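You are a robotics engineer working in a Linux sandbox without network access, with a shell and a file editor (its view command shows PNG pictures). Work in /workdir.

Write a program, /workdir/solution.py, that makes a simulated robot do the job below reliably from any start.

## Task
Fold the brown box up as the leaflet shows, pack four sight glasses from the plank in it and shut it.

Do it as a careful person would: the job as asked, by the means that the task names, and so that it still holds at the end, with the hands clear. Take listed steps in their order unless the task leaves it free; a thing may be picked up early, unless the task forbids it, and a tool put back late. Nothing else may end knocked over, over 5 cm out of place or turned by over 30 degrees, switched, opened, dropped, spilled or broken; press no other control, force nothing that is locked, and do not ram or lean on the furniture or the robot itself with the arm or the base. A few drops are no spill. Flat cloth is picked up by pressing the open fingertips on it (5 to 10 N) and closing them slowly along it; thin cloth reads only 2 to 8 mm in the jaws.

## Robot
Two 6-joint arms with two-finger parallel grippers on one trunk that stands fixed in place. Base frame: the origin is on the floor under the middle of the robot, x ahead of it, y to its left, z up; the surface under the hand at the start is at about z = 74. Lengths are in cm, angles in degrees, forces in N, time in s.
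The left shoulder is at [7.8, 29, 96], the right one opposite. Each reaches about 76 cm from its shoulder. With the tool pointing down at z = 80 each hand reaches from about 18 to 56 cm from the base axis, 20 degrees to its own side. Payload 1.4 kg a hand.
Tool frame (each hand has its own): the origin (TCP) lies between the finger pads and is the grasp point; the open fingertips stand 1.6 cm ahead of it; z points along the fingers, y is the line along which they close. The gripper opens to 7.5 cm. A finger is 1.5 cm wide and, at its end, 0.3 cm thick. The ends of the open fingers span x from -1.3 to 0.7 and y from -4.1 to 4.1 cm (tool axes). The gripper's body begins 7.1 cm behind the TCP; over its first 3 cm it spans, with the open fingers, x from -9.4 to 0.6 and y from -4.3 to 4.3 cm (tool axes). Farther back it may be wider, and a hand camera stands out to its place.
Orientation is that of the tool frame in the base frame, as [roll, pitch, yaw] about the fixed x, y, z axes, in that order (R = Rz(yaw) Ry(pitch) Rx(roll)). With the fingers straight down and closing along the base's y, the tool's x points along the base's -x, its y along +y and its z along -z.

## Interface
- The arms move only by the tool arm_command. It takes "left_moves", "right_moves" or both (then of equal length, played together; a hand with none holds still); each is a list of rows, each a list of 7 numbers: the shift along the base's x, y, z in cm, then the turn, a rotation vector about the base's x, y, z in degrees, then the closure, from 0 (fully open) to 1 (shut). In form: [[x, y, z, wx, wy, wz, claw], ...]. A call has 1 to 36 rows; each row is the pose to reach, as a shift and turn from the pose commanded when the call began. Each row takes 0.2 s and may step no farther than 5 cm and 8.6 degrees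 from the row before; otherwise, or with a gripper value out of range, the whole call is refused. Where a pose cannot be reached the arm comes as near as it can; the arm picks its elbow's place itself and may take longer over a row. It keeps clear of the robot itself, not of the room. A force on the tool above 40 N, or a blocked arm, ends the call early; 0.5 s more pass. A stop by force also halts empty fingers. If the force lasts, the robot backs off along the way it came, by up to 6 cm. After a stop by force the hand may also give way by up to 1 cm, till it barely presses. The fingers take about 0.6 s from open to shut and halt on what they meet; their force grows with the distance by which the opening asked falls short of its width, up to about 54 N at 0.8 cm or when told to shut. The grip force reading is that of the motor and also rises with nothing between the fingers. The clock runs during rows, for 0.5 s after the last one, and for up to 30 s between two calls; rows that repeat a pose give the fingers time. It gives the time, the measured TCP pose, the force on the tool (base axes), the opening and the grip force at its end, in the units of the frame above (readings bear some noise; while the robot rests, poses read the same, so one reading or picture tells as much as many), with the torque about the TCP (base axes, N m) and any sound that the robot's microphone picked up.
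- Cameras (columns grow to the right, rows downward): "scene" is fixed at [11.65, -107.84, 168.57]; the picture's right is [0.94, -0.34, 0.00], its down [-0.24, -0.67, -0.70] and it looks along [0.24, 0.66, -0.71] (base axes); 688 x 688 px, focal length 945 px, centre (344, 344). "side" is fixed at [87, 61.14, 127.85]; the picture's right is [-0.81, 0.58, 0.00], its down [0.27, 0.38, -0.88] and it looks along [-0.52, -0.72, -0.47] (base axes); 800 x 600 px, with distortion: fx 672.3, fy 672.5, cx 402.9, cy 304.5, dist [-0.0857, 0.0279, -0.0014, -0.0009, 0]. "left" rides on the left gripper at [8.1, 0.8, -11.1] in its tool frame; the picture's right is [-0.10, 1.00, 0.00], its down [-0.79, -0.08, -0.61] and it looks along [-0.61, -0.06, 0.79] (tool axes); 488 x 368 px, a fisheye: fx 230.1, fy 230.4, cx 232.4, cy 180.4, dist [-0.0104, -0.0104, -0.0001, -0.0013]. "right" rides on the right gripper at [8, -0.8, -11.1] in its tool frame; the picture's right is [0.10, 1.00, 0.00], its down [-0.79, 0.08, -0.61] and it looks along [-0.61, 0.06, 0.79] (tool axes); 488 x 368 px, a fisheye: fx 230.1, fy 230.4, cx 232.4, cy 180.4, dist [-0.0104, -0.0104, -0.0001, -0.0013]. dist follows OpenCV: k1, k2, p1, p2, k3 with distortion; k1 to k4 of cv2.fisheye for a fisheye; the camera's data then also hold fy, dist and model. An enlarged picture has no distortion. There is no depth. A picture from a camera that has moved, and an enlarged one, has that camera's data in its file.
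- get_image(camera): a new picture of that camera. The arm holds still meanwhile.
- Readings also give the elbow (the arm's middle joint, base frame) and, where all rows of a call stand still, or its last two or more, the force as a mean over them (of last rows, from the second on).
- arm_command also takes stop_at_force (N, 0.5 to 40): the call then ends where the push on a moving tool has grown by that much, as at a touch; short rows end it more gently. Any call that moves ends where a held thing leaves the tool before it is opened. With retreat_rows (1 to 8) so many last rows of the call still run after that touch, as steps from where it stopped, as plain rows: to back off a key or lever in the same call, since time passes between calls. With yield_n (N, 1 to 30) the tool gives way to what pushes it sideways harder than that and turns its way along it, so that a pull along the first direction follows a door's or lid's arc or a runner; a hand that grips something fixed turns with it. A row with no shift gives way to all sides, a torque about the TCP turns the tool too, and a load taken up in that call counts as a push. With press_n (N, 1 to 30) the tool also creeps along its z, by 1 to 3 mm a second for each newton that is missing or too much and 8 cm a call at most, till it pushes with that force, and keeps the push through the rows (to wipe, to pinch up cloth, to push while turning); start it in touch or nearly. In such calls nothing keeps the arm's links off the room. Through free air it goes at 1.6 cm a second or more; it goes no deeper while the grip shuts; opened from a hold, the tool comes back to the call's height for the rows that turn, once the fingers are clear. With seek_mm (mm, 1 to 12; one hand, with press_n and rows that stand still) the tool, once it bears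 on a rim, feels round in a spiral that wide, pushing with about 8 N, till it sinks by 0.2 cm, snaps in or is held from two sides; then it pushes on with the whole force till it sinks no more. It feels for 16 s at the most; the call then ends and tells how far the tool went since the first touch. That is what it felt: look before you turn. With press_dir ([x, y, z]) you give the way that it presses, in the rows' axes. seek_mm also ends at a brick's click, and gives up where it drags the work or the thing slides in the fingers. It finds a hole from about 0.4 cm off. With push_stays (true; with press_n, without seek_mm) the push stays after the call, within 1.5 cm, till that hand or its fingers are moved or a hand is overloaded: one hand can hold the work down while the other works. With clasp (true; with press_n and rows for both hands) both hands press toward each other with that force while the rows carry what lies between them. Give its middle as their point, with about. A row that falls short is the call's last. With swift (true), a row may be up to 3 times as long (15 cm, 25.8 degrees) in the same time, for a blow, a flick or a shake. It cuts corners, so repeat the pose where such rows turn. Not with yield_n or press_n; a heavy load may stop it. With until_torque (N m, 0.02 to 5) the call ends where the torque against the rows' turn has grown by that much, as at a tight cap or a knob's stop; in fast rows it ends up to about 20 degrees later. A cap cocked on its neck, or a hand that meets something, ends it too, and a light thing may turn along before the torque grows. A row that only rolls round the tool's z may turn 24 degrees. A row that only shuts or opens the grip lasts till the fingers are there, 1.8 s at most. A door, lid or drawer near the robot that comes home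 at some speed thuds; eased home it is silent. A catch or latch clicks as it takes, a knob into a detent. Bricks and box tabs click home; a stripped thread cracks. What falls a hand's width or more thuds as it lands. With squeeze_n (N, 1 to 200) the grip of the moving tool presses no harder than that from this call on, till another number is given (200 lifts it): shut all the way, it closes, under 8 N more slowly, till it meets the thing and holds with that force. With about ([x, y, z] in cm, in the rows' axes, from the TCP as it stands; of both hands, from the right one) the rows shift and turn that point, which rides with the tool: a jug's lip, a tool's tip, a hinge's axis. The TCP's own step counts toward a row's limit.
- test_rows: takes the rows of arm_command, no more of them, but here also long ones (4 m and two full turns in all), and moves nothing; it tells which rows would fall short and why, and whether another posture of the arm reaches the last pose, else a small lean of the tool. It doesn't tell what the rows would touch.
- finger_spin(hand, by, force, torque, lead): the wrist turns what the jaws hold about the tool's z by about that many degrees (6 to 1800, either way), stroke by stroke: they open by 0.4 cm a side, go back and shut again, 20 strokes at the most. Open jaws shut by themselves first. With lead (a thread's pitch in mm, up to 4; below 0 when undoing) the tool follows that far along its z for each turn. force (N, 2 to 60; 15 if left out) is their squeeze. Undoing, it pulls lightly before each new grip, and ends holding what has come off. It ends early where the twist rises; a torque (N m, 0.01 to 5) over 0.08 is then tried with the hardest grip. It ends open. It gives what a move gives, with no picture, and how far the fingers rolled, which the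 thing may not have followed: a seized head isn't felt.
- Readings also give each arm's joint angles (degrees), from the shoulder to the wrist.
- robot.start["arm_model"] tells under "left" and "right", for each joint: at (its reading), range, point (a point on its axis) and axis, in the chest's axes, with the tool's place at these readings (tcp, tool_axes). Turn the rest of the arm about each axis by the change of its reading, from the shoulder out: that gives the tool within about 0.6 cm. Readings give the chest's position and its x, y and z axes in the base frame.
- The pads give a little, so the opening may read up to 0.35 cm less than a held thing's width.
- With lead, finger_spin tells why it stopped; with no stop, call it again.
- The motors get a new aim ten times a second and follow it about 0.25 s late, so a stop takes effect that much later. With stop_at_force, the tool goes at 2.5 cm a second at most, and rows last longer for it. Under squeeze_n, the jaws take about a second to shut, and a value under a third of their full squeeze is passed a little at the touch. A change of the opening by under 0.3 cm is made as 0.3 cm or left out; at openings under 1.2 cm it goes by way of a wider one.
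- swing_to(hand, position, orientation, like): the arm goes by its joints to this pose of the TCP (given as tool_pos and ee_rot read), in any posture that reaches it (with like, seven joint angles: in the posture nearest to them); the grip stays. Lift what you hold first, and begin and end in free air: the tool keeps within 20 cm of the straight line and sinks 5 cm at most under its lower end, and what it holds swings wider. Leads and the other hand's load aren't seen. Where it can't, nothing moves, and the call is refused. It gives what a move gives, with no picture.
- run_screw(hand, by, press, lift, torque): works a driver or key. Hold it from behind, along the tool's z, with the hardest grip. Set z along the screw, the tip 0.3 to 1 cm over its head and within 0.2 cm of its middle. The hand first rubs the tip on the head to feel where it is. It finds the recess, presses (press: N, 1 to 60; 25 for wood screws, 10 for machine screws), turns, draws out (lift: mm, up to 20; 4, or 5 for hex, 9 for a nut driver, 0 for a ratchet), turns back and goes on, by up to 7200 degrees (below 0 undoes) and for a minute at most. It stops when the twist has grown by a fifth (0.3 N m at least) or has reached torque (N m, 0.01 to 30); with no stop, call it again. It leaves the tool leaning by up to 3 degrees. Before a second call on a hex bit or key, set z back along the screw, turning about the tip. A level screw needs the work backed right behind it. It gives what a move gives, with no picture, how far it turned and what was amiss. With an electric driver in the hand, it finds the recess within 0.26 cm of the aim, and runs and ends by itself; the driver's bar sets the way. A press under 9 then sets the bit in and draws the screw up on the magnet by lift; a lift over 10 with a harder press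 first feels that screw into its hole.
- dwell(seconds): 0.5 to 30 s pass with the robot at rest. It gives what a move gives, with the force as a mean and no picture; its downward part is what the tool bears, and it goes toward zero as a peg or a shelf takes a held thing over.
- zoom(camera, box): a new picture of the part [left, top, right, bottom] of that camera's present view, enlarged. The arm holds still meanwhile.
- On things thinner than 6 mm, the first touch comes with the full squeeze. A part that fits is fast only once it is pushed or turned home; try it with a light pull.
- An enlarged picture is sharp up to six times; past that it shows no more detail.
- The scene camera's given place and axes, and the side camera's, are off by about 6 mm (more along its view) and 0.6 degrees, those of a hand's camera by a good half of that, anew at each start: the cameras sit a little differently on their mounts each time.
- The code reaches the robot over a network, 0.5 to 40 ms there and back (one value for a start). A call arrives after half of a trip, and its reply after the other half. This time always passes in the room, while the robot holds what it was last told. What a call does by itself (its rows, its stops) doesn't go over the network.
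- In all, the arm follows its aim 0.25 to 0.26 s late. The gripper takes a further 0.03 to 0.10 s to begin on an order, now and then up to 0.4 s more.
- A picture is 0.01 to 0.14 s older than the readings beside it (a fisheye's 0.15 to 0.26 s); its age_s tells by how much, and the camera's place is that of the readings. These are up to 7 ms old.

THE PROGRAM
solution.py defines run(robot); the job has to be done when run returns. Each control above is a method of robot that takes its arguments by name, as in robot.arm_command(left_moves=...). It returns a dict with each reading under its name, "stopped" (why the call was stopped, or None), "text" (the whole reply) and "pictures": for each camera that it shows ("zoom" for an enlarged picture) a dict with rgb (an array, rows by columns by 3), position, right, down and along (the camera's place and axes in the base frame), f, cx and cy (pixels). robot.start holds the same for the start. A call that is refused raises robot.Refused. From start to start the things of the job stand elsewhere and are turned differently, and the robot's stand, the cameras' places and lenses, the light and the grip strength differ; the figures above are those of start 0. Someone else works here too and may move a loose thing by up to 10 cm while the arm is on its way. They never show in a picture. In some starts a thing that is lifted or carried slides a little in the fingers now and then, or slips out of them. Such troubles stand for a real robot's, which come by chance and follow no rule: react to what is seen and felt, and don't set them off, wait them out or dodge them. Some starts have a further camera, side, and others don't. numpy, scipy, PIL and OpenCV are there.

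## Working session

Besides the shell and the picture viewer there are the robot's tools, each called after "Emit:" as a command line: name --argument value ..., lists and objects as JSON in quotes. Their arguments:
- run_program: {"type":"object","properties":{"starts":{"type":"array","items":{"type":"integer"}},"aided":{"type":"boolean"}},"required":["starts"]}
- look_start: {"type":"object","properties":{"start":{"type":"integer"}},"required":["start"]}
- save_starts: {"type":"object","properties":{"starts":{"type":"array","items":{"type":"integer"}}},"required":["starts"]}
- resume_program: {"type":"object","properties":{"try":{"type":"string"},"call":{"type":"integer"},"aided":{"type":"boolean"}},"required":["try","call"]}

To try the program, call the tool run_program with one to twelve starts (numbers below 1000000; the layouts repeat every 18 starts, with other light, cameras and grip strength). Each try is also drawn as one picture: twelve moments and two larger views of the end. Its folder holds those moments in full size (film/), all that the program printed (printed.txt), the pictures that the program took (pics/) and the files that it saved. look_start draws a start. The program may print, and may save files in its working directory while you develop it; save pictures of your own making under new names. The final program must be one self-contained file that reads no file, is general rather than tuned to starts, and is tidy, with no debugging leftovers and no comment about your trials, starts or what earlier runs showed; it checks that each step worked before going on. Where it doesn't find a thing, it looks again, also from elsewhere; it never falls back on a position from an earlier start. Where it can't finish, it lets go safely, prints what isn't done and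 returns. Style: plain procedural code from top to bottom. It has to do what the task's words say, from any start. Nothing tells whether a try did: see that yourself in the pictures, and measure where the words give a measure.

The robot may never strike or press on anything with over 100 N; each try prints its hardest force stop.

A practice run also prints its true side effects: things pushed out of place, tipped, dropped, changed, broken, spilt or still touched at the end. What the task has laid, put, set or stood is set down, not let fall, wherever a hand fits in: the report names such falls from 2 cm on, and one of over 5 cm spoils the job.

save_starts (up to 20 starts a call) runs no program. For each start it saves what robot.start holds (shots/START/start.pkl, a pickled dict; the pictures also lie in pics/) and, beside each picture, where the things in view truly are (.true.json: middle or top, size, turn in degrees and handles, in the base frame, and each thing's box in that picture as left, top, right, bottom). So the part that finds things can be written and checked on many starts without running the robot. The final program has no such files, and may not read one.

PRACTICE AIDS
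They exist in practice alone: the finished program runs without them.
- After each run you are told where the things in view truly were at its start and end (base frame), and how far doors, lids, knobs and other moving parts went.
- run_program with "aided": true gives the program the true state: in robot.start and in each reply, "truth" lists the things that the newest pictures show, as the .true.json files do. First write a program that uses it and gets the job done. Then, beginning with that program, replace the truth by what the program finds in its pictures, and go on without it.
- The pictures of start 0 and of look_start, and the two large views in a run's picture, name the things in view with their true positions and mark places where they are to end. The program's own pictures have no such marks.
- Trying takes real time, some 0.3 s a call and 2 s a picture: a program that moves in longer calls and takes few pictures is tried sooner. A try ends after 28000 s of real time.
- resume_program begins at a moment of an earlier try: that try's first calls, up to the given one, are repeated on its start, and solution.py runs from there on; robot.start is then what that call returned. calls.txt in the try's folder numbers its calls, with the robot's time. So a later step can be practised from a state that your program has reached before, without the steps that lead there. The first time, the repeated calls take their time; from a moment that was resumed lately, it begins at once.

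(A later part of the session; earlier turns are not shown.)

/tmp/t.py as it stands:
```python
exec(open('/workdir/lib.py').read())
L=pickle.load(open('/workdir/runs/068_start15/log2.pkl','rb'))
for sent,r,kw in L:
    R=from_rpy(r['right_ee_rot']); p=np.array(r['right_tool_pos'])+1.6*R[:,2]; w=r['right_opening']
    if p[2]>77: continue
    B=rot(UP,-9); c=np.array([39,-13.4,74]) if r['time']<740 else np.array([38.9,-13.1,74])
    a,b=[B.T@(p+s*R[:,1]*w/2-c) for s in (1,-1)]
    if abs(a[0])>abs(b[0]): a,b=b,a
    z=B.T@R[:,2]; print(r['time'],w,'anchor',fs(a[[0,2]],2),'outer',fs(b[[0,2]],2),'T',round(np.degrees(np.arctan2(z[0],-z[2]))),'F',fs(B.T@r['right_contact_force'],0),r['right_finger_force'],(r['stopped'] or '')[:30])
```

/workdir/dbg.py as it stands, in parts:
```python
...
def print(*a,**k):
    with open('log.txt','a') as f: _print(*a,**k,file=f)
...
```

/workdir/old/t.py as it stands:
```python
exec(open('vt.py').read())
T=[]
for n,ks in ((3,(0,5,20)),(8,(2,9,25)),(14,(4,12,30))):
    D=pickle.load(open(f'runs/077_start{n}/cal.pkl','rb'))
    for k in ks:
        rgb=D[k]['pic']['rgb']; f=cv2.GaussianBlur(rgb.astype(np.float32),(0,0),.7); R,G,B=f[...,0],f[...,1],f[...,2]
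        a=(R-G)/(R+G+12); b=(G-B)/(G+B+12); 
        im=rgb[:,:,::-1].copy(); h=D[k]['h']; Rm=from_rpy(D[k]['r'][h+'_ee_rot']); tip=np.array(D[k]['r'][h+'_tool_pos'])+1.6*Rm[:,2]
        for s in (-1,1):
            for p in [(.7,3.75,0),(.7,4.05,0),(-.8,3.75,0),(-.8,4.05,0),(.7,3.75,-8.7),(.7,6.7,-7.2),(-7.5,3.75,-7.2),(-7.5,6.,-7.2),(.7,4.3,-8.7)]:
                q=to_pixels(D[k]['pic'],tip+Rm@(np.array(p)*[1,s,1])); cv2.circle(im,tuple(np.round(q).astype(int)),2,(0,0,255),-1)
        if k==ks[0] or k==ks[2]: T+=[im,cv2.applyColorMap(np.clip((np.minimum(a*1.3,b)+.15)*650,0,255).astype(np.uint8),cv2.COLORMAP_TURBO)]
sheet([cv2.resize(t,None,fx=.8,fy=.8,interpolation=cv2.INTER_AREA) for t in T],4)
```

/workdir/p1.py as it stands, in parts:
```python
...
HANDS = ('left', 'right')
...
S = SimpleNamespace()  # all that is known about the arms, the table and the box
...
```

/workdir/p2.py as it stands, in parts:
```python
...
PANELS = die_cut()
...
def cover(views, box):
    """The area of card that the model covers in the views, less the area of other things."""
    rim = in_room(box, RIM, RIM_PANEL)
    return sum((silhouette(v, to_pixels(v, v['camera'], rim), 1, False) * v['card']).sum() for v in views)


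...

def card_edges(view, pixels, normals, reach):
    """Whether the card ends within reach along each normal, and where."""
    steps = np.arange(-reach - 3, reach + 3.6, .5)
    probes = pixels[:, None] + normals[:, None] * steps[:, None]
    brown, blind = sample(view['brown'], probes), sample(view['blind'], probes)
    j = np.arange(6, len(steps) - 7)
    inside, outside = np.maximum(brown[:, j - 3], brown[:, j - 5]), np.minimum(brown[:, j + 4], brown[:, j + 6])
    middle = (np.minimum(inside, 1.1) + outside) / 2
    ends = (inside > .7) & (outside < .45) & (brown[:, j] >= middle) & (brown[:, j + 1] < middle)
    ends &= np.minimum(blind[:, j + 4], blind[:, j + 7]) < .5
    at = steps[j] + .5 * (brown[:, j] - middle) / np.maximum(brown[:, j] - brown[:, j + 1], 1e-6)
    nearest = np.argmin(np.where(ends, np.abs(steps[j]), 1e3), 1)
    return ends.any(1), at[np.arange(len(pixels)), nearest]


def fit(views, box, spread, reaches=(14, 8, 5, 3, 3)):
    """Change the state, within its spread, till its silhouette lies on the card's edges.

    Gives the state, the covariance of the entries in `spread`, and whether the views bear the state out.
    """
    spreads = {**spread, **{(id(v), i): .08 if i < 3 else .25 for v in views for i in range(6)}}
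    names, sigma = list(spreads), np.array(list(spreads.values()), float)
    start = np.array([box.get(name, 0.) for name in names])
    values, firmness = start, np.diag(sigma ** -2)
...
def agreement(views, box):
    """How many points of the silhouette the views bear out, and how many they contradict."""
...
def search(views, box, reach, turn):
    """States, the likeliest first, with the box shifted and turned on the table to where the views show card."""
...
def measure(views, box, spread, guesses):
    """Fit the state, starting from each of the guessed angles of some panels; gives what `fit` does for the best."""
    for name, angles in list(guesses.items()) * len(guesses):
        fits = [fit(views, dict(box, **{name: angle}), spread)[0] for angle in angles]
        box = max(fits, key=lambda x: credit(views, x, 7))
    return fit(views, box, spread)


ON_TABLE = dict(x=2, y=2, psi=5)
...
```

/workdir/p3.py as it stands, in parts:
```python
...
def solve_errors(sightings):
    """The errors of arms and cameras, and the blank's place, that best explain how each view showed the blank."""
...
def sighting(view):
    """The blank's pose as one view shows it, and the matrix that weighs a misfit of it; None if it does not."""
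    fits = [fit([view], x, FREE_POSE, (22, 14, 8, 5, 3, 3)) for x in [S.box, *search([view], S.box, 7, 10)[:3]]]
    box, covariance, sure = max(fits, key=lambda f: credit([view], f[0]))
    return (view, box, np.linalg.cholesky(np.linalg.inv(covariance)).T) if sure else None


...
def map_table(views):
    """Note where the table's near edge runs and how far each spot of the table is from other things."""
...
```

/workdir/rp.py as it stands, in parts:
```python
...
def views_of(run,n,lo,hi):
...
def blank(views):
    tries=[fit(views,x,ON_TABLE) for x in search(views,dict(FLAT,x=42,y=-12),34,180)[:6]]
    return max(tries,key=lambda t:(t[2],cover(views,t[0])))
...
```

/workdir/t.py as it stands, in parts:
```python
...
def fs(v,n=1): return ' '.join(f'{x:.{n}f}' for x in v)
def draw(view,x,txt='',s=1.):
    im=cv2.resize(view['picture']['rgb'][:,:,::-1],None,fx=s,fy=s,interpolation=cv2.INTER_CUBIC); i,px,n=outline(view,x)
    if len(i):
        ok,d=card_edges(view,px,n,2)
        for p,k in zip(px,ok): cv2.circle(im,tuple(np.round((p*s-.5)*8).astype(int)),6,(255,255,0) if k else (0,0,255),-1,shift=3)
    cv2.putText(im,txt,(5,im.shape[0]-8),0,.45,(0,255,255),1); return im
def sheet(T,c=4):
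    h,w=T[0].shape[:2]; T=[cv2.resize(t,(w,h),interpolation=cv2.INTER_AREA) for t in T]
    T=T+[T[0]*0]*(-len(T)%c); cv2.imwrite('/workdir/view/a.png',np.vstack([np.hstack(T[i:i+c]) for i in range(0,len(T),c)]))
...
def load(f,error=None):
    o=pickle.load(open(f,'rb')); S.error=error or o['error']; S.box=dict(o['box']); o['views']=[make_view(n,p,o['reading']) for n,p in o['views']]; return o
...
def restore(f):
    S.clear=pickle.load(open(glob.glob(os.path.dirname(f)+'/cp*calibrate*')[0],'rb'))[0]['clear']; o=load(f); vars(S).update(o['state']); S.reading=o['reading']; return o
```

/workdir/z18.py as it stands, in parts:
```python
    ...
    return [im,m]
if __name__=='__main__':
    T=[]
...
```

View /workdir/view/a.png

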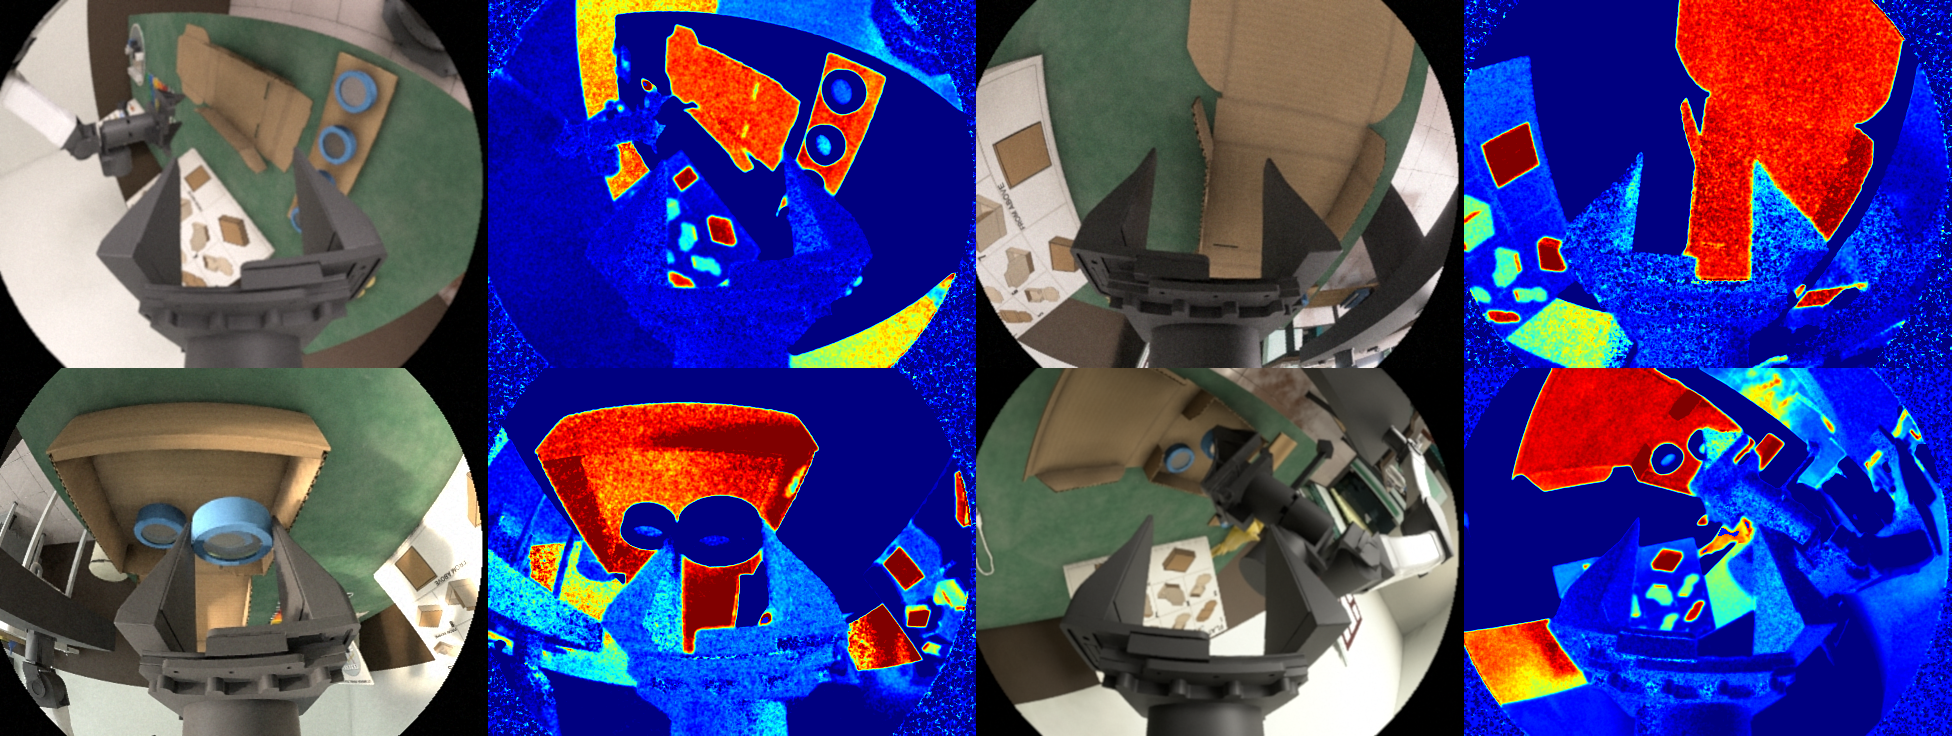

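```bash
cd /workdir && cat > z23.py <<'E'
exec(open('rp.py').read())
import inspect
src=open('p2.py').read(); src=src[src.index('def card_edges'):src.index('def fit(')]
VAR={'old':src,
 'rel':src.replace("(inside > .7)","(inside > np.clip(outside + 1.2, .4, .7))"),
 'low':src.replace("(inside > .7)","(inside > .55)"),
}
def use(k): exec(VAR[k],globals())
if __name__=='__main__':
  for k in VAR:
    use(k); print('=====',k)
    for lo,hi in ((2,55),(62,111)):
        S.error={n:np.zeros(15) for n in (*HANDS,'scene')}
        V=views_of(106,100,lo,hi); S.box,_,sure=blank(V[:1])
        sg=[]; o=[]
        for v in V:
            s=sighting(v); o.append(f"{v['name'][0]}"+('%d/%d'%agreement([v],s[1]) if s else '-'))
            if s: sg.append(s)
        print(*o)
        while True:
            names=[v['name'] for v,_,_ in sg]
            if min(map(names.count,HANDS))<3 or names.count('scene')<1: break
            box,err,mis=solve_errors(sg); print('  mis',fs(mis),'box',fs([box[k] for k in ('x','y','psi')]))
            for h in HANDS: print('    ',h,fs(err[h]))
            pickle.dump((box,err),open(f'/tmp/cal{lo}{k}.pkl','wb'))
            if mis.max()<6: break
            del sg[np.argmax(mis)]
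E
time python z23.py
```

```text
===== old
s455/0 r229/0 r223/0 r244/0 r270/0 r229/0 r238/0 l282/0 l- l- l86/4 l- l- s340/0
s339/0 r221/0 r229/0 r240/0 r282/0 r222/0 r239/0 l305/0 l- l77/0 l55/5 l51/0 l- s345/0
  mis 0.3 1.0 1.6 2.0 2.0 2.4 2.6 1.3 1.8 2.4 1.9 0.2 box 43.6 -19.3 9.0
     left 0.7 2.3 -0.1 3.0 1.5 0.5 0.6 0.3 1.1 -0.2 -0.1 0.3 0.7 0.2 0.0
     right -0.9 -0.1 0.6 -1.3 1.6 -2.7 -0.5 0.3 0.4 0.3 -0.2 -0.2 -0.1 0.0 0.1
===== rel
s471/0 r267/0 r232/0 r269/0 r296/0 r262/0 r287/0 l374/0 l328/0 l320/0 l273/14 l225/0 l225/0 s362/0
  mis 0.4 1.4 1.0 2.1 1.9 1.5 2.6 1.8 1.5 2.5 5.1 2.2 1.2 0.5 box 43.5 -19.1 9.1
     left 0.4 0.7 0.6 3.9 2.0 1.0 0.8 0.2 0.1 -0.2 -0.0 0.4 0.8 0.1 0.1
     right -0.6 -0.2 0.6 -1.2 1.6 -2.9 -0.6 0.3 0.3 0.4 -0.2 -0.2 -0.1 0.0 0.0
s358/0 r257/0 r234/0 r269/0 r296/0 r262/0 r284/0 l381/0 l330/0 l334/0 l328/0 l235/0 l229/0 s368/0
  mis 0.2 1.0 1.2 1.9 2.1 2.2 2.6 1.8 1.8 2.6 1.2 2.7 1.5 0.3 box 43.5 -19.2 9.1
     left 0.4 1.0 0.5 3.6 1.9 1.0 0.7 0.2 0.3 -0.2 -0.1 0.4 0.7 0.1 0.1
     right -0.8 -0.1 0.6 -1.3 1.5 -2.7 -0.6 0.3 0.4 0.3 -0.2 -0.2 -0.1 0.0 0.1
===== low
s465/0 r260/0 r230/0 r267/0 r296/0 r260/0 r286/0 l363/0 l306/0 l297/0 l268/19 l212/0 l203/0 s350/0
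  mis 0.4 1.4 1.1 2.2 1.8 1.5 2.5 1.7 1.6 2.7 4.5 2.2 1.2 0.4 box 43.5 -19.2 9.2
     left 0.3 0.9 0.5 3.9 2.0 1.1 0.8 0.3 0.2 -0.2 -0.1 0.4 0.7 0.1 0.1
     right -0.6 -0.1 0.6 -1.3 1.6 -2.9 -0.6 0.2 0.4 0.3 -0.2 -0.2 -0.1 0.0 0.0
s355/0 r250/0 r236/0 r267/0 r297/0 r262/0 r284/0 l361/0 l319/0 l308/0 l316/0 l222/0 l198/0 s358/0
  mis 0.2 1.0 1.2 1.9 2.1 2.2 2.6 1.7 1.8 2.6 1.3 2.7 1.5 0.2 box 43.5 -19.2 9.1
     left 0.5 1.0 0.5 3.6 1.9 0.9 0.7 0.2 0.3 -0.2 -0.1 0.4 0.7 0.1 0.1
     right -0.8 -0.1 0.7 -1.3 1.6 -2.7 -0.6 0.3 0.4 0.3 -0.2 -0.2 -0.1 0.0 0.1
real	0m59.017s
user	1m2.146s
sys	0m0.367s
```

```bash
cd /workdir && grep -n "card_edges\|agreement\|credit(\|cover(\|'brown'\|'card'" p[3-7].py; cat > z24.py <<'E'
import sys
exec(open('z23.py').read().split("if __name__")[0])
files=[f for d in sorted(glob.glob('runs/10[45]_start*')) for f in sorted(glob.glob(d+'/look*.pkl'))[14:]]
rng=np.random.default_rng(1); files=list(rng.choice(files,int(sys.argv[1]),replace=False))[int(sys.argv[2])::2]
R=[]
for f in files:
    o=pickle.load(open(f,'rb'))
    if ' see:' not in o['where'] or 'x' not in o['true'] or o['true'].get('tilt'): continue
    o=restore(f); t=o['true']; row={'f':f,'where':o['where']}
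    true=dict(S.box,**{k:v for k,v in o['stale'].items() if k in PANELS})
    for k in VAR:
        use(k)
        b,_,sure=fit(o['views'],dict(true),ON_TABLE); g,bad=agreement(o['views'],b)
        e=[b['x']-t['x'],b['y']-t['y'],(b['psi']-t['psi']+180)%360-180]
        # wrong states
        wrong=[]
        for d in (dict(x=b['x']+1.5),dict(y=b['y']+1.5),dict(psi=b['psi']+7)):
            g2,b2=agreement(o['views'],{**b,**d}); wrong.append(g2>50 and b2<.2*g2)
        row[k]=dict(e=e,sure=sure,g=g,bad=bad,wrong=wrong)
    R.append(row)
pickle.dump(R,open(f'/tmp/reg{sys.argv[2]}.pkl','wb'))
E
export OMP_NUM_THREADS=1 OPENBLAS_NUM_THREADS=1; time (python z24.py 900 0 & python z24.py 900 1; wait)
python - <<'E'
import pickle,numpy as np
R=pickle.load(open('/tmp/reg0.pkl','rb'))+pickle.load(open('/tmp/reg1.pkl','rb')); print(len(R))
for k in ('old','rel','low'):
    e=np.array([r[k]['e'] for r in R]); d=np.hypot(e[:,0],e[:,1])
    print(k,'sure',np.mean([r[k]['sure'] for r in R]).round(3),'pos',np.percentile(d,[50,90,99,100]).round(2),'psi',np.percentile(abs(e[:,2]),[50,90,99,100]).round(2),'good',np.percentile([r[k]['g'] for r in R],[1,10,50]),'bad/good',np.percentile([r[k]['bad']/max(r[k]['g'],1) for r in R],[50,90,99]).round(3),'wrong accepted',np.mean([r[k]['wrong'] for r in R],0).round(3))
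E
```

```text
p3.py:119:        box, _, sure = max(tries, key=lambda t: (t[2], cover(views, t[0])))
p3.py:190:    box, covariance, sure = max(fits, key=lambda f: credit([view], f[0]))
p5.py:303:        S.box[name] = max(np.arange(12., 97, 6), key=lambda x: cover(views, dict(S.box, **{name: x})) + 2 * x)
p6.py:238:    if S.box['back'] + S.box['lid'] < 175.5 or credit(views, dict(S.box, tuck=10.)) > credit(views, S.box) + 15:
733
old sure 0.995 pos [0.7  1.14 1.45 5.26] psi [0.38 0.96 1.42 7.33] good [178.64 308.   522.  ] bad/good [0.005 0.037 0.164] wrong accepted [0.    0.038 0.003]
rel sure 0.995 pos [0.7  1.14 1.45 5.23] psi [0.38 0.97 1.4  7.38] good [225.6 361.2 570. ] bad/good [0.004 0.03  0.162] wrong accepted [0.    0.059 0.003]
low sure 0.992 pos [0.7  1.15 1.51 5.26] psi [0.38 0.97 1.43 7.38] good [215.28 351.4  563.  ] bad/good [0.004 0.032 0.18 ] wrong accepted [0.    0.048 0.003]
real	5m31.728s
user	10m30.815s
sys	0m1.668s
```

```bash
cd /workdir && python - <<'E'
s=open('p2.py').read()
a="    ends = (inside > .7) & (outside < .45) & (brown[:, j] >= middle) & (brown[:, j + 1] < middle)\n    ends &= np.minimum(blind[:, j + 4], blind[:, j + 7]) < .5\n"
b="    ends = (inside > np.clip(outside + 1.2, .4, .7)) & (outside < .45)\n    ends &= (brown[:, j] >= middle) & (brown[:, j + 1] < middle) & (np.minimum(blind[:, j + 4], blind[:, j + 7]) < .5)\n"
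assert a in s
open('p2.py','w').write(s.replace(a,b))
E
ls runs/106_start100/pics | grep png | sort -n | sed 's/.png//' | tr '\n' ' '; cat > z25.py <<'E'
exec(open('rp.py').read())
box,S.error=pickle.load(open('/tmp/cal62rel.pkl','rb'))
S.box=box
V=views_of(106,100,62,111); map_table(V)
V=views_of(106,100,500,660)
groups=[]
for v in V:
    if v['name']=='scene': continue
    if groups and v['k']-groups[-1][-1]['k']==1: groups[-1].append(v)
    else: groups.append([v])
T=[]
S.box=dict(box,x=41,y=-18,psi=0,near=89,far=40)
for g in groups:
    tries=[measure(g,x,{**ON_TABLE,'far':15,'far back ear':5},{'far':(8,30,55,80)}) for x in [S.box]+search(g,S.box,14,25)[:2]]
    b,_,sure=max(tries,key=lambda t:(t[2],cover(g,t[0])))
    print([v['k'] for v in g],sure,fs([b[k] for k in ('x','y','psi','near','far','far back ear')]),[agreement([v],b) for v in g])
    S.box=dict(b,**{'far back ear':2})
    T+=[draw(v,b,str(v['k']),.8) for v in g]
sheet(T[-16:],4)
E
python z25.py
```

```text
000_left 000_right 000_scene 000_side 002_scene 008_right 012_right 015_right 019_right 023_right 027_right 032_left 036_left 039_left 043_left 047_left 051_left 055_scene 062_scene 067_right 071_right 074_right 078_right 081_right 085_right 090_left 093_left 097_left 100_left 104_left 107_left 111_scene 118_left 119_right 132_left 133_right 138_left 139_right 177_left 178_right 182_left 183_right 201_left 202_right 209_left 210_right 233_left 234_right 239_left 240_right 270_left 271_right 276_left 277_right 288_left 289_right 295_left 296_right 334_left 335_right 342_left 343_right 369_left 370_right 376_left 377_right 407_left 408_right 414_left 415_right 429_left 430_right 435_left 436_right 469_left 470_right 476_left 477_right 510_left 511_right 518_left 519_right 551_left 552_right 558_left 559_right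 576_left 577_right 583_left 584_right 586_scene 594_left 595_right 600_left 601_right 616_left 617_right 619_scene 627_left 628_right 633_left 634_right 636_scene 644_left 645_right 650_left 651_right 653_scene [510, 511] True 37.3 -20.2 -2.2 89.0 73.1 4.5 [(np.int64(479), np.int64(0)), (np.int64(107), np.int64(9))]
[518, 519] True 37.4 -20.2 -2.2 89.0 71.7 2.9 [(np.int64(534), np.int64(0)), (np.int64(139), np.int64(4))]
[551, 552] True 37.2 -20.1 -1.8 89.0 -3.4 5.7 [(np.int64(460), np.int64(13)), (np.int64(84), np.int64(38))]
[558, 559] True 37.2 -20.2 -1.9 89.0 90.7 1.6 [(np.int64(395), np.int64(5)), (np.int64(96), np.int64(26))]
[576, 577] True 41.0 -19.5 -4.5 89.0 88.6 1.5 [(np.int64(419), np.int64(3)), (np.int64(109), np.int64(14))]
[583, 584] True 41.2 -19.4 -4.2 89.0 88.1 2.7 [(np.int64(487), np.int64(1)), (np.int64(140), np.int64(7))]
[594, 595] True 40.9 -19.4 -4.6 89.0 -0.9 8.6 [(np.int64(483), np.int64(15)), (np.int64(480), np.int64(2))]
[600, 601] True 41.2 -19.4 -4.4 89.0 90.3 1.9 [(np.int64(391), np.int64(5)), (np.int64(95), np.int64(21))]
[616, 617] True 38.7 -19.5 -2.8 89.0 89.0 3.6 [(np.int64(383), np.int64(7)), (np.int64(113), np.int64(38))]
[627, 628] True 38.6 -19.6 -3.2 89.0 22.3 7.9 [(np.int64(479), np.int64(4)), (np.int64(439), np.int64(2))]
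[633, 634] True 38.3 -19.5 -3.4 89.0 -1.1 5.5 [(np.int64(126), np.int64(18)), (np.int64(120), np.int64(25))]
[644, 645] True 38.7 -19.5 -3.1 89.0 14.0 3.0 [(np.int64(523), np.int64(3)), (np.int64(505), np.int64(2))]
[650, 651] True 38.9 -19.5 -2.9 89.0 87.0 5.3 [(np.int64(476), np.int64(4)), (np.int64(139), np.int64(19))]
```

View /workdir/view/a.png

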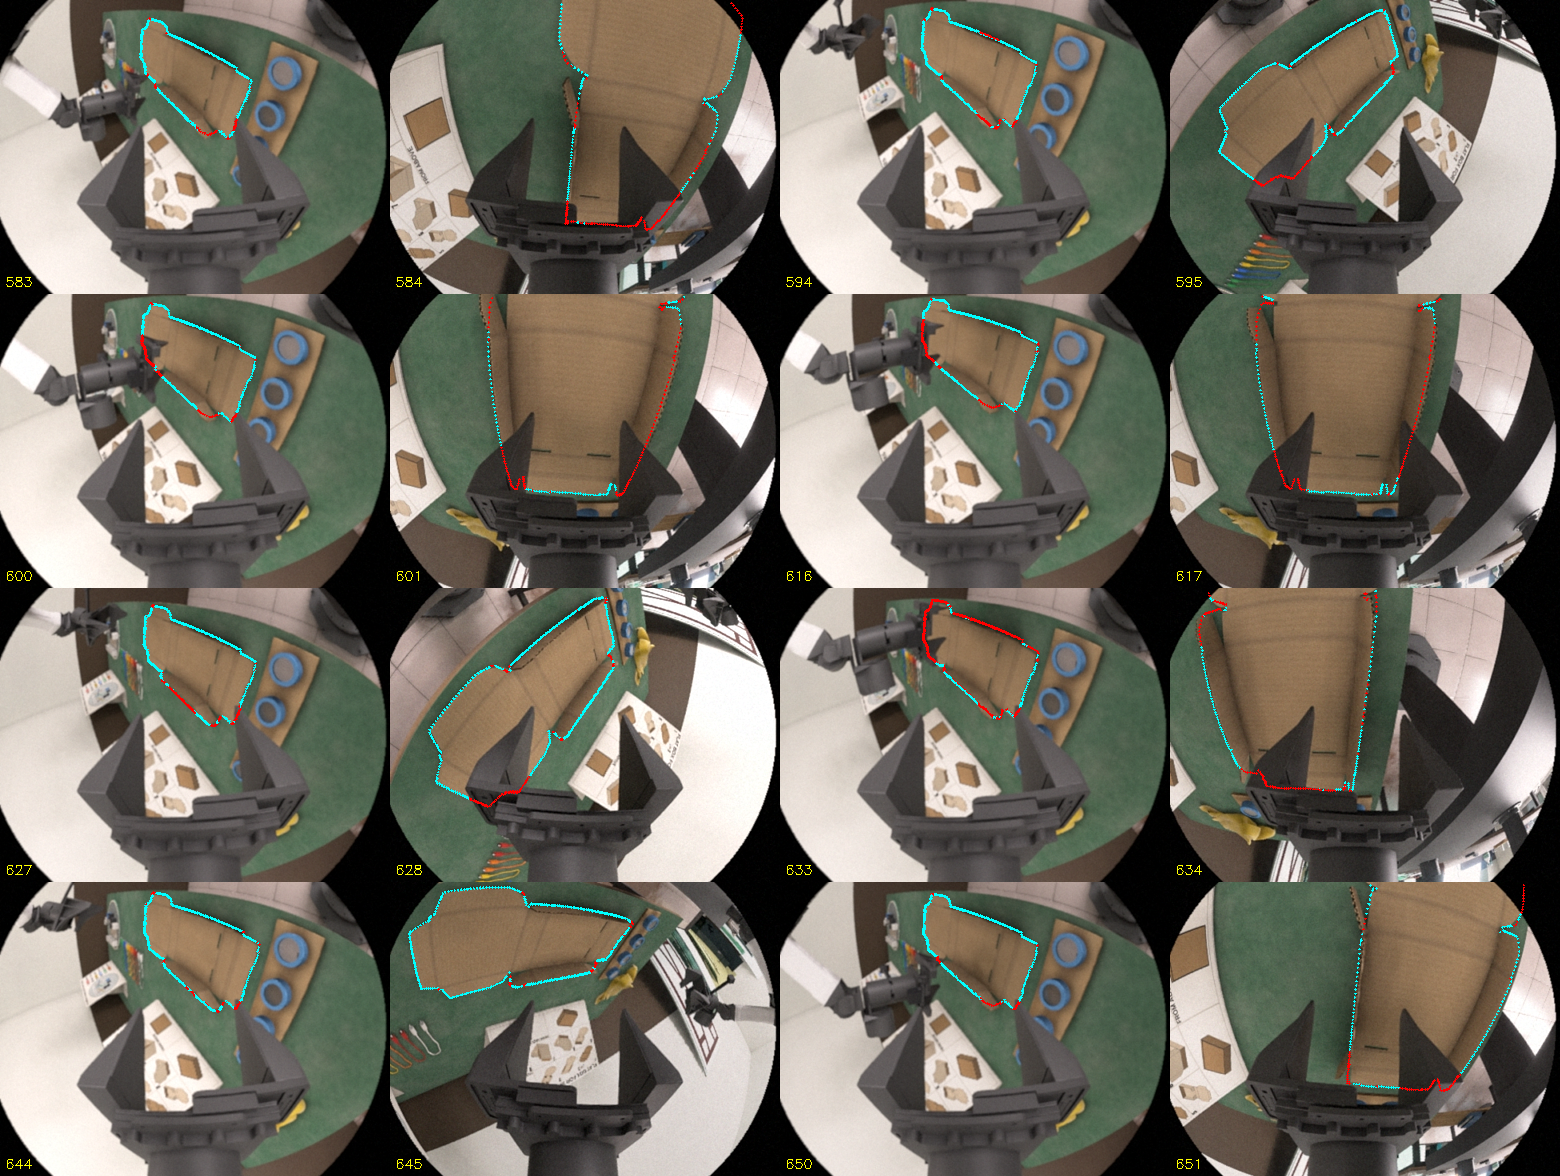

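```bash
cd /workdir && cat > z25.py <<'E'
exec(open('rp.py').read())
box,S.error=pickle.load(open('/tmp/cal62rel.pkl','rb'))
S.box=box
V=views_of(106,100,62,111); map_table(V)
V=views_of(106,100,115,660)
groups=[]
for v in V:
    if v['name']=='scene': continue
    if groups and v['k']-groups[-1][-1]['k']==1: groups[-1].append(v)
    else: groups.append([v])
T=[]
S.box=dict(box)
for g in groups:
    name='near' if g[0]['k']<280 else 'far'
    sp={**ON_TABLE,'near':15,'far':15,'far back ear':12,'far front ear':12}
    tries=[measure(g,x,sp,{name:(8,30,55,80)}) for x in [S.box]+search(g,S.box,14,25)[:1]]
    b,_,sure=max(tries,key=lambda t:(t[2],cover(g,t[0])))
    print([v['k'] for v in g],sure,fs([b[k] for k in ('x','y','psi','near','far','far back ear','far front ear')]),[tuple(map(int,agreement([v],b))) for v in g])
    S.box=b
    T+=[draw(g[1],b,str(g[1]['k']),.6)]
sheet(T[:36],6)
E
python z25.py
```

```text
[118, 119] True 43.4 -19.0 9.1 -1.9 0.8 -1.4 -1.0 [(406, 0), (164, 2)]
[132, 133] True 42.0 -19.7 10.0 -2.6 0.5 -0.6 -1.0 [(422, 0), (190, 1)]
[138, 139] True 41.9 -19.8 10.0 -0.3 0.6 -1.5 -0.5 [(513, 0), (218, 4)]
[177, 178] True 43.9 -19.0 13.4 15.5 2.1 -0.8 -0.7 [(387, 0), (188, 2)]
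[182, 183] True 44.1 -18.8 13.6 16.2 2.4 -0.8 -0.4 [(384, 0), (178, 5)]
[201, 202] True 37.7 -19.8 17.4 26.4 -3.1 0.5 0.5 [(270, 0), (204, 0)]
[209, 210] True 37.5 -19.8 17.2 19.1 -1.7 -1.3 1.1 [(370, 0), (232, 2)]
[233, 234] True 37.3 -19.9 17.1 46.5 3.3 -1.9 -2.8 [(249, 0), (223, 1)]
[239, 240] True 37.5 -19.8 17.4 35.3 -1.6 -1.0 1.3 [(382, 0), (194, 2)]
[270, 271] True 37.3 -19.9 17.1 84.8 5.9 -1.7 -3.3 [(249, 0), (207, 0)]
[276, 277] True 37.5 -19.7 17.5 81.6 -1.2 0.4 0.7 [(451, 1), (132, 0)]
[288, 289] True 41.5 -19.9 -6.6 85.9 0.1 0.2 0.2 [(478, 0), (147, 1)]
[295, 296] True 41.8 -20.1 -6.4 82.7 4.4 -1.1 -1.2 [(551, 0), (210, 1)]
[334, 335] True 41.1 -20.1 -6.5 85.2 14.0 2.1 -1.7 [(485, 0), (133, 13)]
[342, 343] True 41.2 -20.0 -6.4 80.2 12.4 3.5 -0.8 [(537, 0), (248, 1)]
[369, 370] True 39.7 -20.1 -5.7 83.4 40.1 -1.3 -6.7 [(489, 0), (174, 9)]
[376, 377] True 39.8 -19.9 -5.6 79.0 31.4 3.4 -2.1 [(560, 0), (170, 1)]
[407, 408] True 36.3 -20.1 -3.9 82.0 43.6 5.2 -0.4 [(453, 0), (181, 7)]
[414, 415] True 36.2 -20.1 -3.8 84.3 41.5 9.1 -1.3 [(412, 0), (170, 0)]
[429, 430] True 40.4 -19.7 -6.3 81.6 45.1 3.9 -1.5 [(483, 0), (175, 0)]
[435, 436] True 40.5 -19.8 -6.3 79.6 43.8 5.1 -0.4 [(535, 0), (152, 1)]
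[469, 470] True 38.8 -19.9 -4.8 83.1 65.2 5.9 -2.8 [(475, 0), (137, 7)]
[476, 477] True 38.8 -19.8 -4.6 83.0 65.6 4.5 -2.0 [(522, 0), (172, 0)]
[510, 511] True 37.4 -20.2 -2.1 82.9 74.1 5.2 -3.4 [(499, 0), (138, 4)]
[518, 519] True 37.5 -20.2 -2.0 85.5 73.6 3.8 -1.6 [(530, 0), (140, 1)]
[551, 552] True 37.4 -20.1 -1.7 78.7 91.7 7.3 -21.3 [(523, 0), (138, 17)]
[558, 559] True 37.3 -20.1 -1.7 78.8 92.0 5.7 -20.5 [(493, 0), (128, 6)]
[576, 577] True 41.0 -19.5 -4.5 82.0 89.3 3.5 -19.2 [(441, 0), (144, 6)]
[583, 584] True 41.2 -19.4 -4.3 82.2 88.6 -18.5 -18.9 [(508, 0), (175, 2)]
[594, 595] True 40.9 -19.4 -4.6 86.9 91.0 -17.7 -19.0 [(491, 0), (479, 0)]
[600, 601] True 41.1 -19.4 -4.5 83.0 89.7 -18.2 -18.4 [(419, 0), (146, 1)]
[616, 617] True 38.8 -19.5 -2.9 81.0 89.3 -18.5 -20.7 [(494, 1), (175, 1)]
[627, 628] True 38.6 -19.5 -3.2 83.4 90.9 -16.8 -19.5 [(513, 0), (436, 0)]
[633, 634] True 38.8 -19.4 -3.1 80.9 91.2 -16.5 -20.1 [(354, 0), (170, 9)]
[644, 645] True 38.7 -19.5 -3.1 88.8 91.1 -19.1 -19.6 [(501, 0), (507, 0)]
[650, 651] True 38.9 -19.6 -3.1 83.2 88.4 -18.9 -21.6 [(533, 0), (191, 0)]
```

View /workdir/view/a.png

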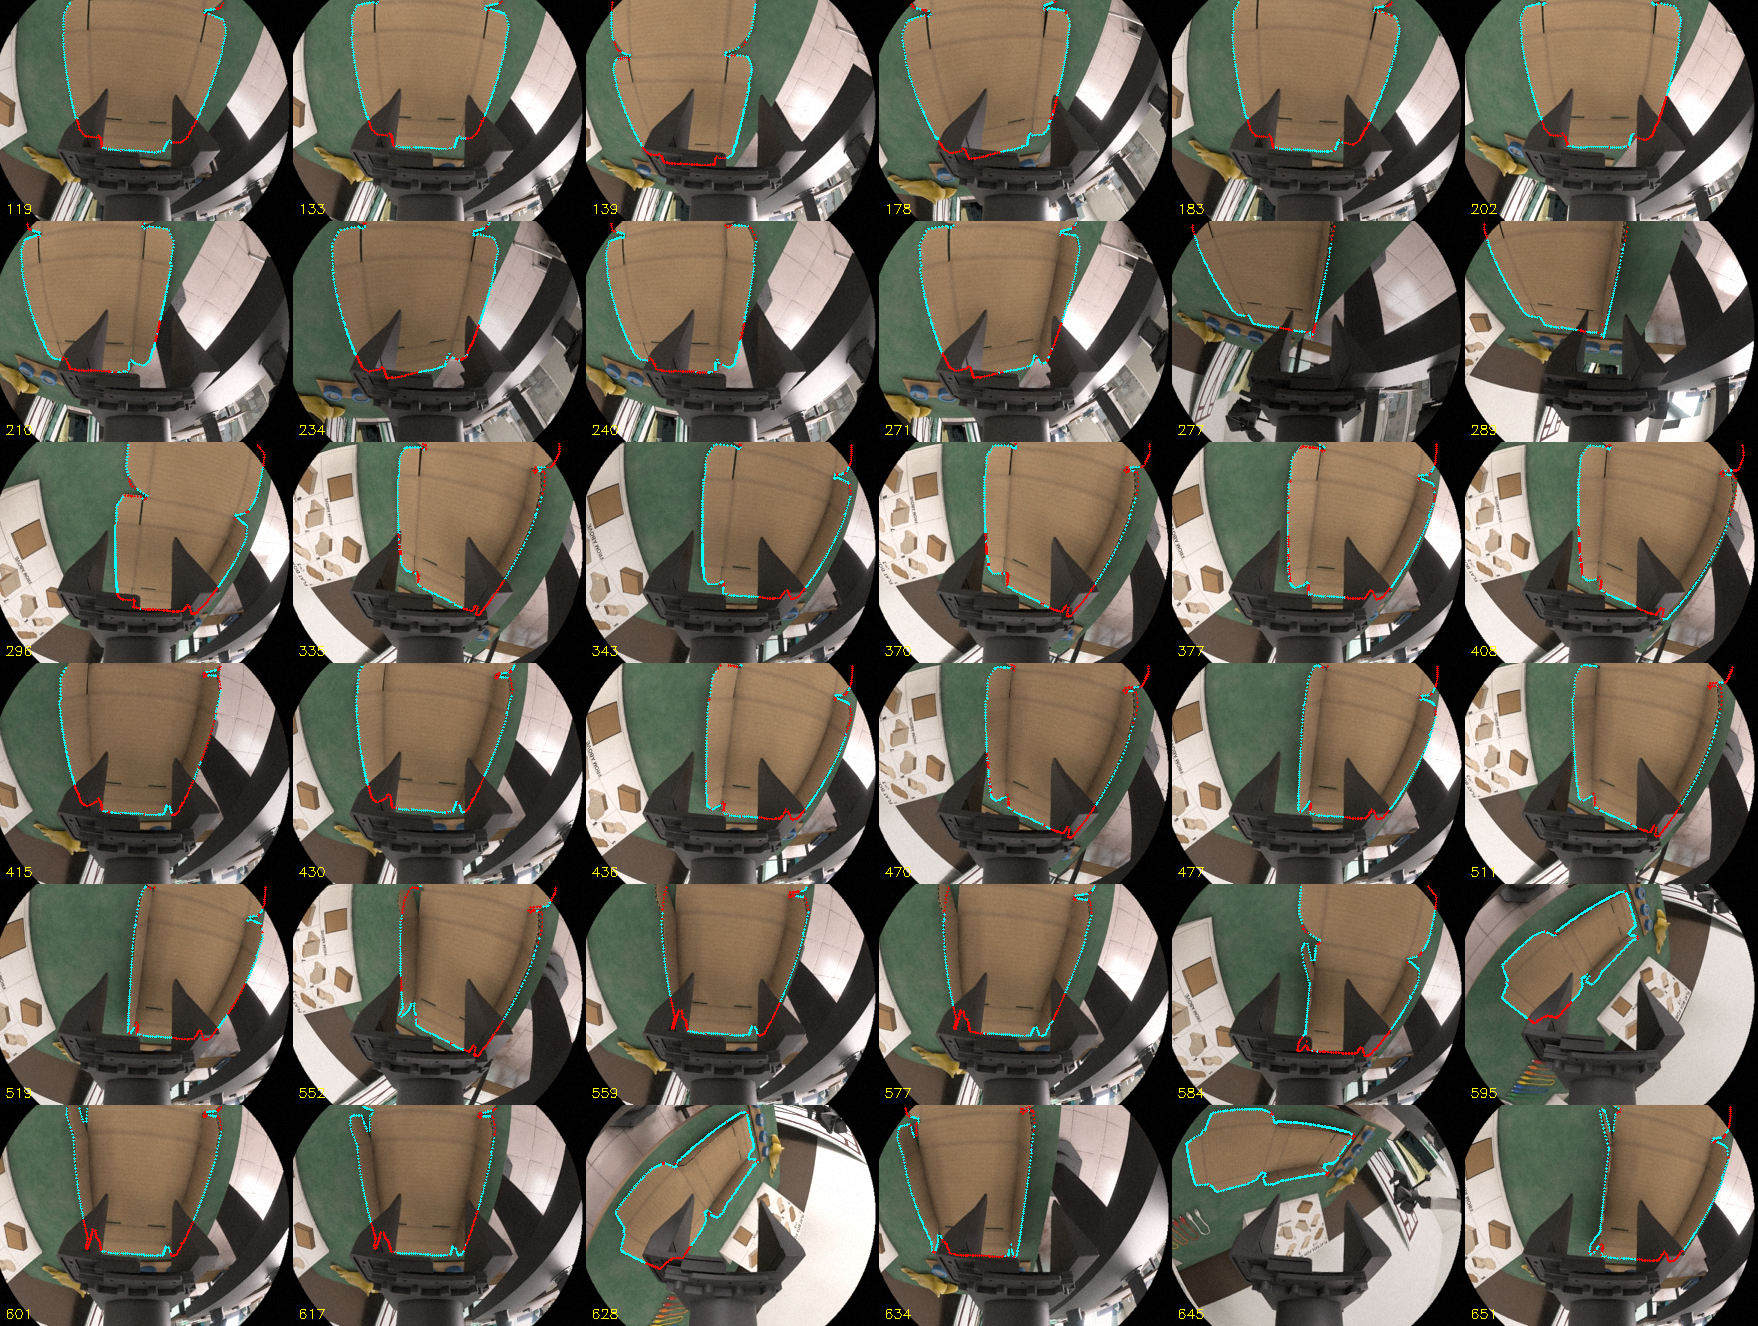

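```bash
cd /workdir && sed -n 1,150p p5.py; cat > z26.py <<'E'
exec(open('rp.py').read())
files=[f for d in sorted(glob.glob('runs/10[345]_start*')) for f in sorted(glob.glob(d+'/look*.pkl'))[14:45]]
R=[]
for f in files[int(sys.argv[1])::2]:
    o=pickle.load(open(f,'rb')); w=o['where'].split()
    if len(w)<3 or not w[-3].startswith('raise_wall') and not w[-4].startswith('raise_wall'): continue
    if any(x.startswith(('approach','drag','stand')) for x in w): continue
    o=restore(f); t=o['stale']
    name='far' if t.get('far',0)>3 or S.box['near']>76 else 'near'
    ears=[name+' back ear',name+' front ear']
    row=dict(f=f,name=name,before=S.box[name],t=[t.get(k,np.nan) for k in (name,*ears)])
    a=measure(o['views'],S.box,{**ON_TABLE,name:15,ears[0]:5},{name:(8,30,55,80)})
    b=measure(o['views'],S.box,{**ON_TABLE,name:15,ears[0]:10,ears[1]:10},{name:(8,30,55,80)})
    row.update(a=[a[0][k] for k in (name,*ears)]+[a[2]],b=[b[0][k] for k in (name,*ears)]+[b[2]])
    R.append(row)
pickle.dump(R,open(f'/tmp/reg{sys.argv[1]}.pkl','wb'))
E
export OMP_NUM_THREADS=1 OPENBLAS_NUM_THREADS=1; time (python z26.py 0 & python z26.py 1; wait)
python - <<'E'
import pickle,numpy as np
R=pickle.load(open('/tmp/reg0.pkl','rb'))+pickle.load(open('/tmp/reg1.pkl','rb')); print(len(R))
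t=np.array([r['t'] for r in R])
for k in 'ab':
    x=np.array([r[k] for r in R],float); e=x[:,:3]-t
    print(k,'sure',x[:,3].mean(),'wall err pct',np.nanpercentile(e[:,0],[0,5,50,95,100]).round(1),'ears',np.nanpercentile(abs(e[:,1:]),[50,95,100],axis=0).round(1).T)
for r in R:
    if min(r['t'][1:])<-4 or abs(r['a'][0]-r['t'][0])>9 or abs(r['b'][0]-r['t'][0])>9: print(r['f'][5:],r['name'],round(r['before']),np.round(r['t']),np.round(r['a']),np.round(r['b']))
E
```

```text
# ------------------------------------------------------------------------------------------- the ears and the front

EARS = {'far back ear': (1, -1), 'near back ear': (-1, -1), 'near front ear': (-1, 1), 'far front ear': (1, 1)}
EAR_IN = 66  # the least angle of an ear that has gone in


def sweep_ear(hand, name):
    """Swing an ear in with the pad of an open finger, which lifts it a little where it has to pass onto the base."""
    (s, end), w = EARS[name], 3.6
    angles = np.linspace(min(0, S.box[name]), 155 + 5 * end, 11)

    def waypoint(T, angle, up=0, off=0):
        normal = np.array([s * cosd(angle), end * sind(angle), 0])
        behind = off + 1.2 * abs(sind(angle)) + .7 * max(0, -cosd(angle))
        u, v, _ = 4.1 * np.array([-s * sind(angle), end * cosd(angle), 0]) + behind * normal
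        z, push = np.interp(angle, (45, 105, 150), (1.2, 2, 1.3)), np.interp(angle, (0, 15, 155), (0, 1.5, 4))
        at = finger_toward(T, s * EX, w)
        z += max(0, 2 * T[2] @ at - .3)  # the other finger has to clear the base
        return spot(s * 8.55 + u, end * 8.33 + v, z + up, T, push * normal, w=w, at=at)

    T = choose(hand, lambda T: [waypoint(T, angle, up, 1.5 * (angle <= 0)) for angle in angles[::5] for up in (0, 5.7)],
               [tool(90 * end - yaw, (-90 * end, lean), (90 + 90 * s, side))
                for side, yaw, lean in product((8, -4, -15), (0, 10, -10, 20), (33, 40, 26))], 3)
    print(['T', name[:8], fs(T[2, 1:], 2)])  # dev
    hover(hand, waypoint(T, angles[0], 5.7, 1.7))
    move(hand, waypoint(T, angles[0], 0, 1.9), *(waypoint(T, angle) for angle in angles), dict(n=4), step=1)
    show('ear', hand), peek('bent')  # dev
    move(hand, waypoint(T, 110), waypoint(T, 95, 5.7), step=2)
    S.box[name] = 85.


def turn_ears_in():
    """One hand holds a side wall while the other swings in the ears that are still out."""
    out = [name for name in EARS if S.box[name] < EAR_IN]
    if not out:
        return
    for hand, s, v, names in (('right', -1, 6, ('far back ear', 'near back ear')),
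                              ('left', -1, -4.5, ('near front ear',)), ('left', 1, -4.5, ('far front ear',))):
        if set(names) & set(out):
            shift_box(max(39.5, S.edge + 9), -17, -3)
            stand_by(hand)
            pinch_side(OTHER[hand], s, v, 83, (36, 29, 42, 20))
            for name in names:
                if name in out:
                    sweep_ear(hand, name)
            stand_by(hand)
            let_go(OTHER[hand])
    take_stock(*EARS)
    if min(S.box[name] for name in EARS) < EAR_IN:
        raise Trouble('an ear has not gone in')


# The way of the inner fingertip as it rolls the inner wall: v and z, the tool's lean, its opening, the force along v
# and z. A wall that has been rolled before gives sooner than the front wall, so the outer finger props that up.
FIRST_ROLL = ((6.9, 7.7, 38, 4.4, 3, 2), (5.5, 6.5, 30, 5.2, 2, 3), (5, 4.9, 22, 5.1, 1, 5), (5, 3.4, 12, 4.3, 1, 5),
              (5.5, 2.1, 3, 3.4, 1, 5), (6.3, 1.4, 0, 2.4, 1, 4))
LATER_ROLL = ((4.9, 5.4, 30, 4.6, 5, 1), (5, 3.7, 15, 4, 3, 4), *FIRST_ROLL[-2:])


def inner_wall_angle():
    return S.box['front'] + S.box['top'] + S.box['inner']


def roll_front():
    """Stand the front wall up with the left hand, and roll the inner wall over and down between the side walls."""
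    hand, u = 'left', -4

    def waypoint(v, z, lean=45, w=0., Fv=0, Fz=0):
        return spot(u, v, z, tool(180, (0, side), (270, lean)), (0, Fv, Fz), w=w, at=-w / 2 * EY)

    def arc(angle, radius, push):
        c, s = cosd(angle), sind(angle)
        return dict(waypoint(8.65 + radius * c, radius * s, 45, 0, push * s, -push * c), n=3)

    def push_on(way, behind, most):
        if not move(hand, way, step=.7, turn=4) or (here(hand) - way['p']) @ behind > most:
            show('lag', hand), peek('lag')  # dev
            move(hand, dict(p=here(hand) + 2 * (behind + UP), F=ZERO), spot(u, 18, 10))
            raise Trouble('the front wall does not give way')
        print(f"{(here(hand) - way['p']) @ behind:.1f}", end=' ')  # dev
        if S.retries: peek('on')  # dev

    shift_box(max(39.5, S.edge + 9), -17, -3)
    pinch_side('right', 1, -4, 83)
    side = choose(hand, lambda side: [spot(u, v, z, tool(180, (0, side), (270, lean)), w=0.)
                                      for v, z, lean in ((20.5, 3.9, 45), (8.3, 1.4, 0))], (34, 28, 22), 2)
    flat = dict(S.box)
    held_down = dict(p=S.aim['right']['p'], R=rot(vector(1, 0, 0), -4) @ S.aim['right']['R'], F=9 * UP, n=3)
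    if inner_wall_angle() < 85:  # the box is tipped back so that a finger gets under the inner wall
        hover(hand, waypoint(21.5, 10))
        move('right', *carried('right', [tipped_back(flat, 18)]), turn=3)
        S.box = flat
        move(hand, waypoint(20.5, 3.9))
        trim(hand)
        move(hand, waypoint(15, 3.5), step=1)
        move_hands({hand: [arc(angle, 7, 2) for angle in (34, 44, 54)], 'right': [held_down]})
        raising, rolling = (arc(66, 7.1, 3), arc(78, 7.3, 3), arc(90, 7.5, 3)), FIRST_ROLL
    else:
        hover(hand, waypoint(12, 10.5, 45, 5.2))
        move_hands({hand: [waypoint(12, 6.3, 45, 5.2)], 'right': [held_down]})
        trim(hand)
        raising, rolling = (waypoint(7.4, 6.3, 45, 5.2, 2), waypoint(5.2, 6.9, 45, 5.2, 5)), LATER_ROLL
    for way in raising:
        push_on(way, vector(0, 1, 0), 1.2)
    move('right', dict(p=held_down['p'] - vector(.2, 0, 0), R=rot(vector(0, 1, 0), -8) @ held_down['R']))
    trim(hand, 1)
    peek('90'), show('', hand), show('', 'right')  # dev
    S.box.update(front=48., top=44., inner=52.)  # as the walls spring back if they are let go
    for way in rolling:
        push_on(waypoint(*way), UP, 2.3)
    move(hand, spot(u, 8.3, 1.4, F=ZERO, w=0., at=ZERO, n=5), dict(n=3), squeeze_n=200)
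    peek('shut'), show('', hand)  # dev
    for _ in range(2):
        if opening(hand) > 1.2 and here(hand)[2] < TABLE + 2.7:  # the tabs drag on the base: squeeze lower down
            move(hand, dict(p=np.r_[here(hand)[:2], TABLE + 1], w=opening(hand) + 1.2, n=3), STILL, dict(w=0., n=7))
            peek('again'), show('', hand)  # dev
    if not holds(hand, 3 * CARD) or here(hand)[2] > TABLE + 3 or norm((here(hand) - S.aim[hand]['p'])[:2]) > 1.8:
        raise Trouble('the inner wall has not rolled over the ears')
    if D.force and not S.retries: raise Trouble('forced')  # dev
    let_go('right')
    S.box.update({name: 90. for name in EARS if 'front' in name}, front=90., top=75., inner=105., far=88., near=88.)


def tabs_home():
    return S.heard.count('click') >= 2


def click_tabs():
    """Press the front wall's ridge down while the left hand squeezes the inner wall's tabs into their slots."""
    stand_by('right')
    move('left', *carried('left', [free_place(max(39.5, S.edge + 10), -14, -5)]), step=1.5, turn=4)
    trim('left')
    for u, v, newtons in ((6.5, 7.9, 19), (6.6, 8.3, 25), (6.4, 7.7, 28)):
        see()
        T = choose('right', lambda T: [spot(u, v, z, T, w=0) for z in (4.3, 7)],
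                   [tool(270, (90, lean), (180, side)) for side, lean in product((10, 18, 24), (2, 10, 18, 26))])
        hover('right', spot(u, v, 7, T, w=0.))
        move('right', spot(u, v, 5.4))
        touch_down('right', TABLE + 4.8)
        press('right', newtons)
        for squeeze in (15, 40, 40):
            if not tabs_home():
                move('left', dict(w=1.6, n=3))
                move('left', dict(w=0., n=6), squeeze_n=squeeze)
                peek(f'sq {squeeze}'), show('', 'right')  # dev
        if tabs_home():
            move('left', dict(w=2.5, n=3))
            press('right', 23, 2)
521Traceback (most recent call last):
  File "/workdir/z26.py", line 6, in <module>
    if len(w)<3 or not w[-3].startswith('raise_wall') and not w[-4].startswith('raise_wall'): continue
                                                              ~^^^^
IndexError: list index out of range

real	4m29.764s
user	8m40.363s
sys	0m1.856s
Traceback (most recent call last):
  File "<stdin>", line 3, in <module>
KeyError: 't'
```

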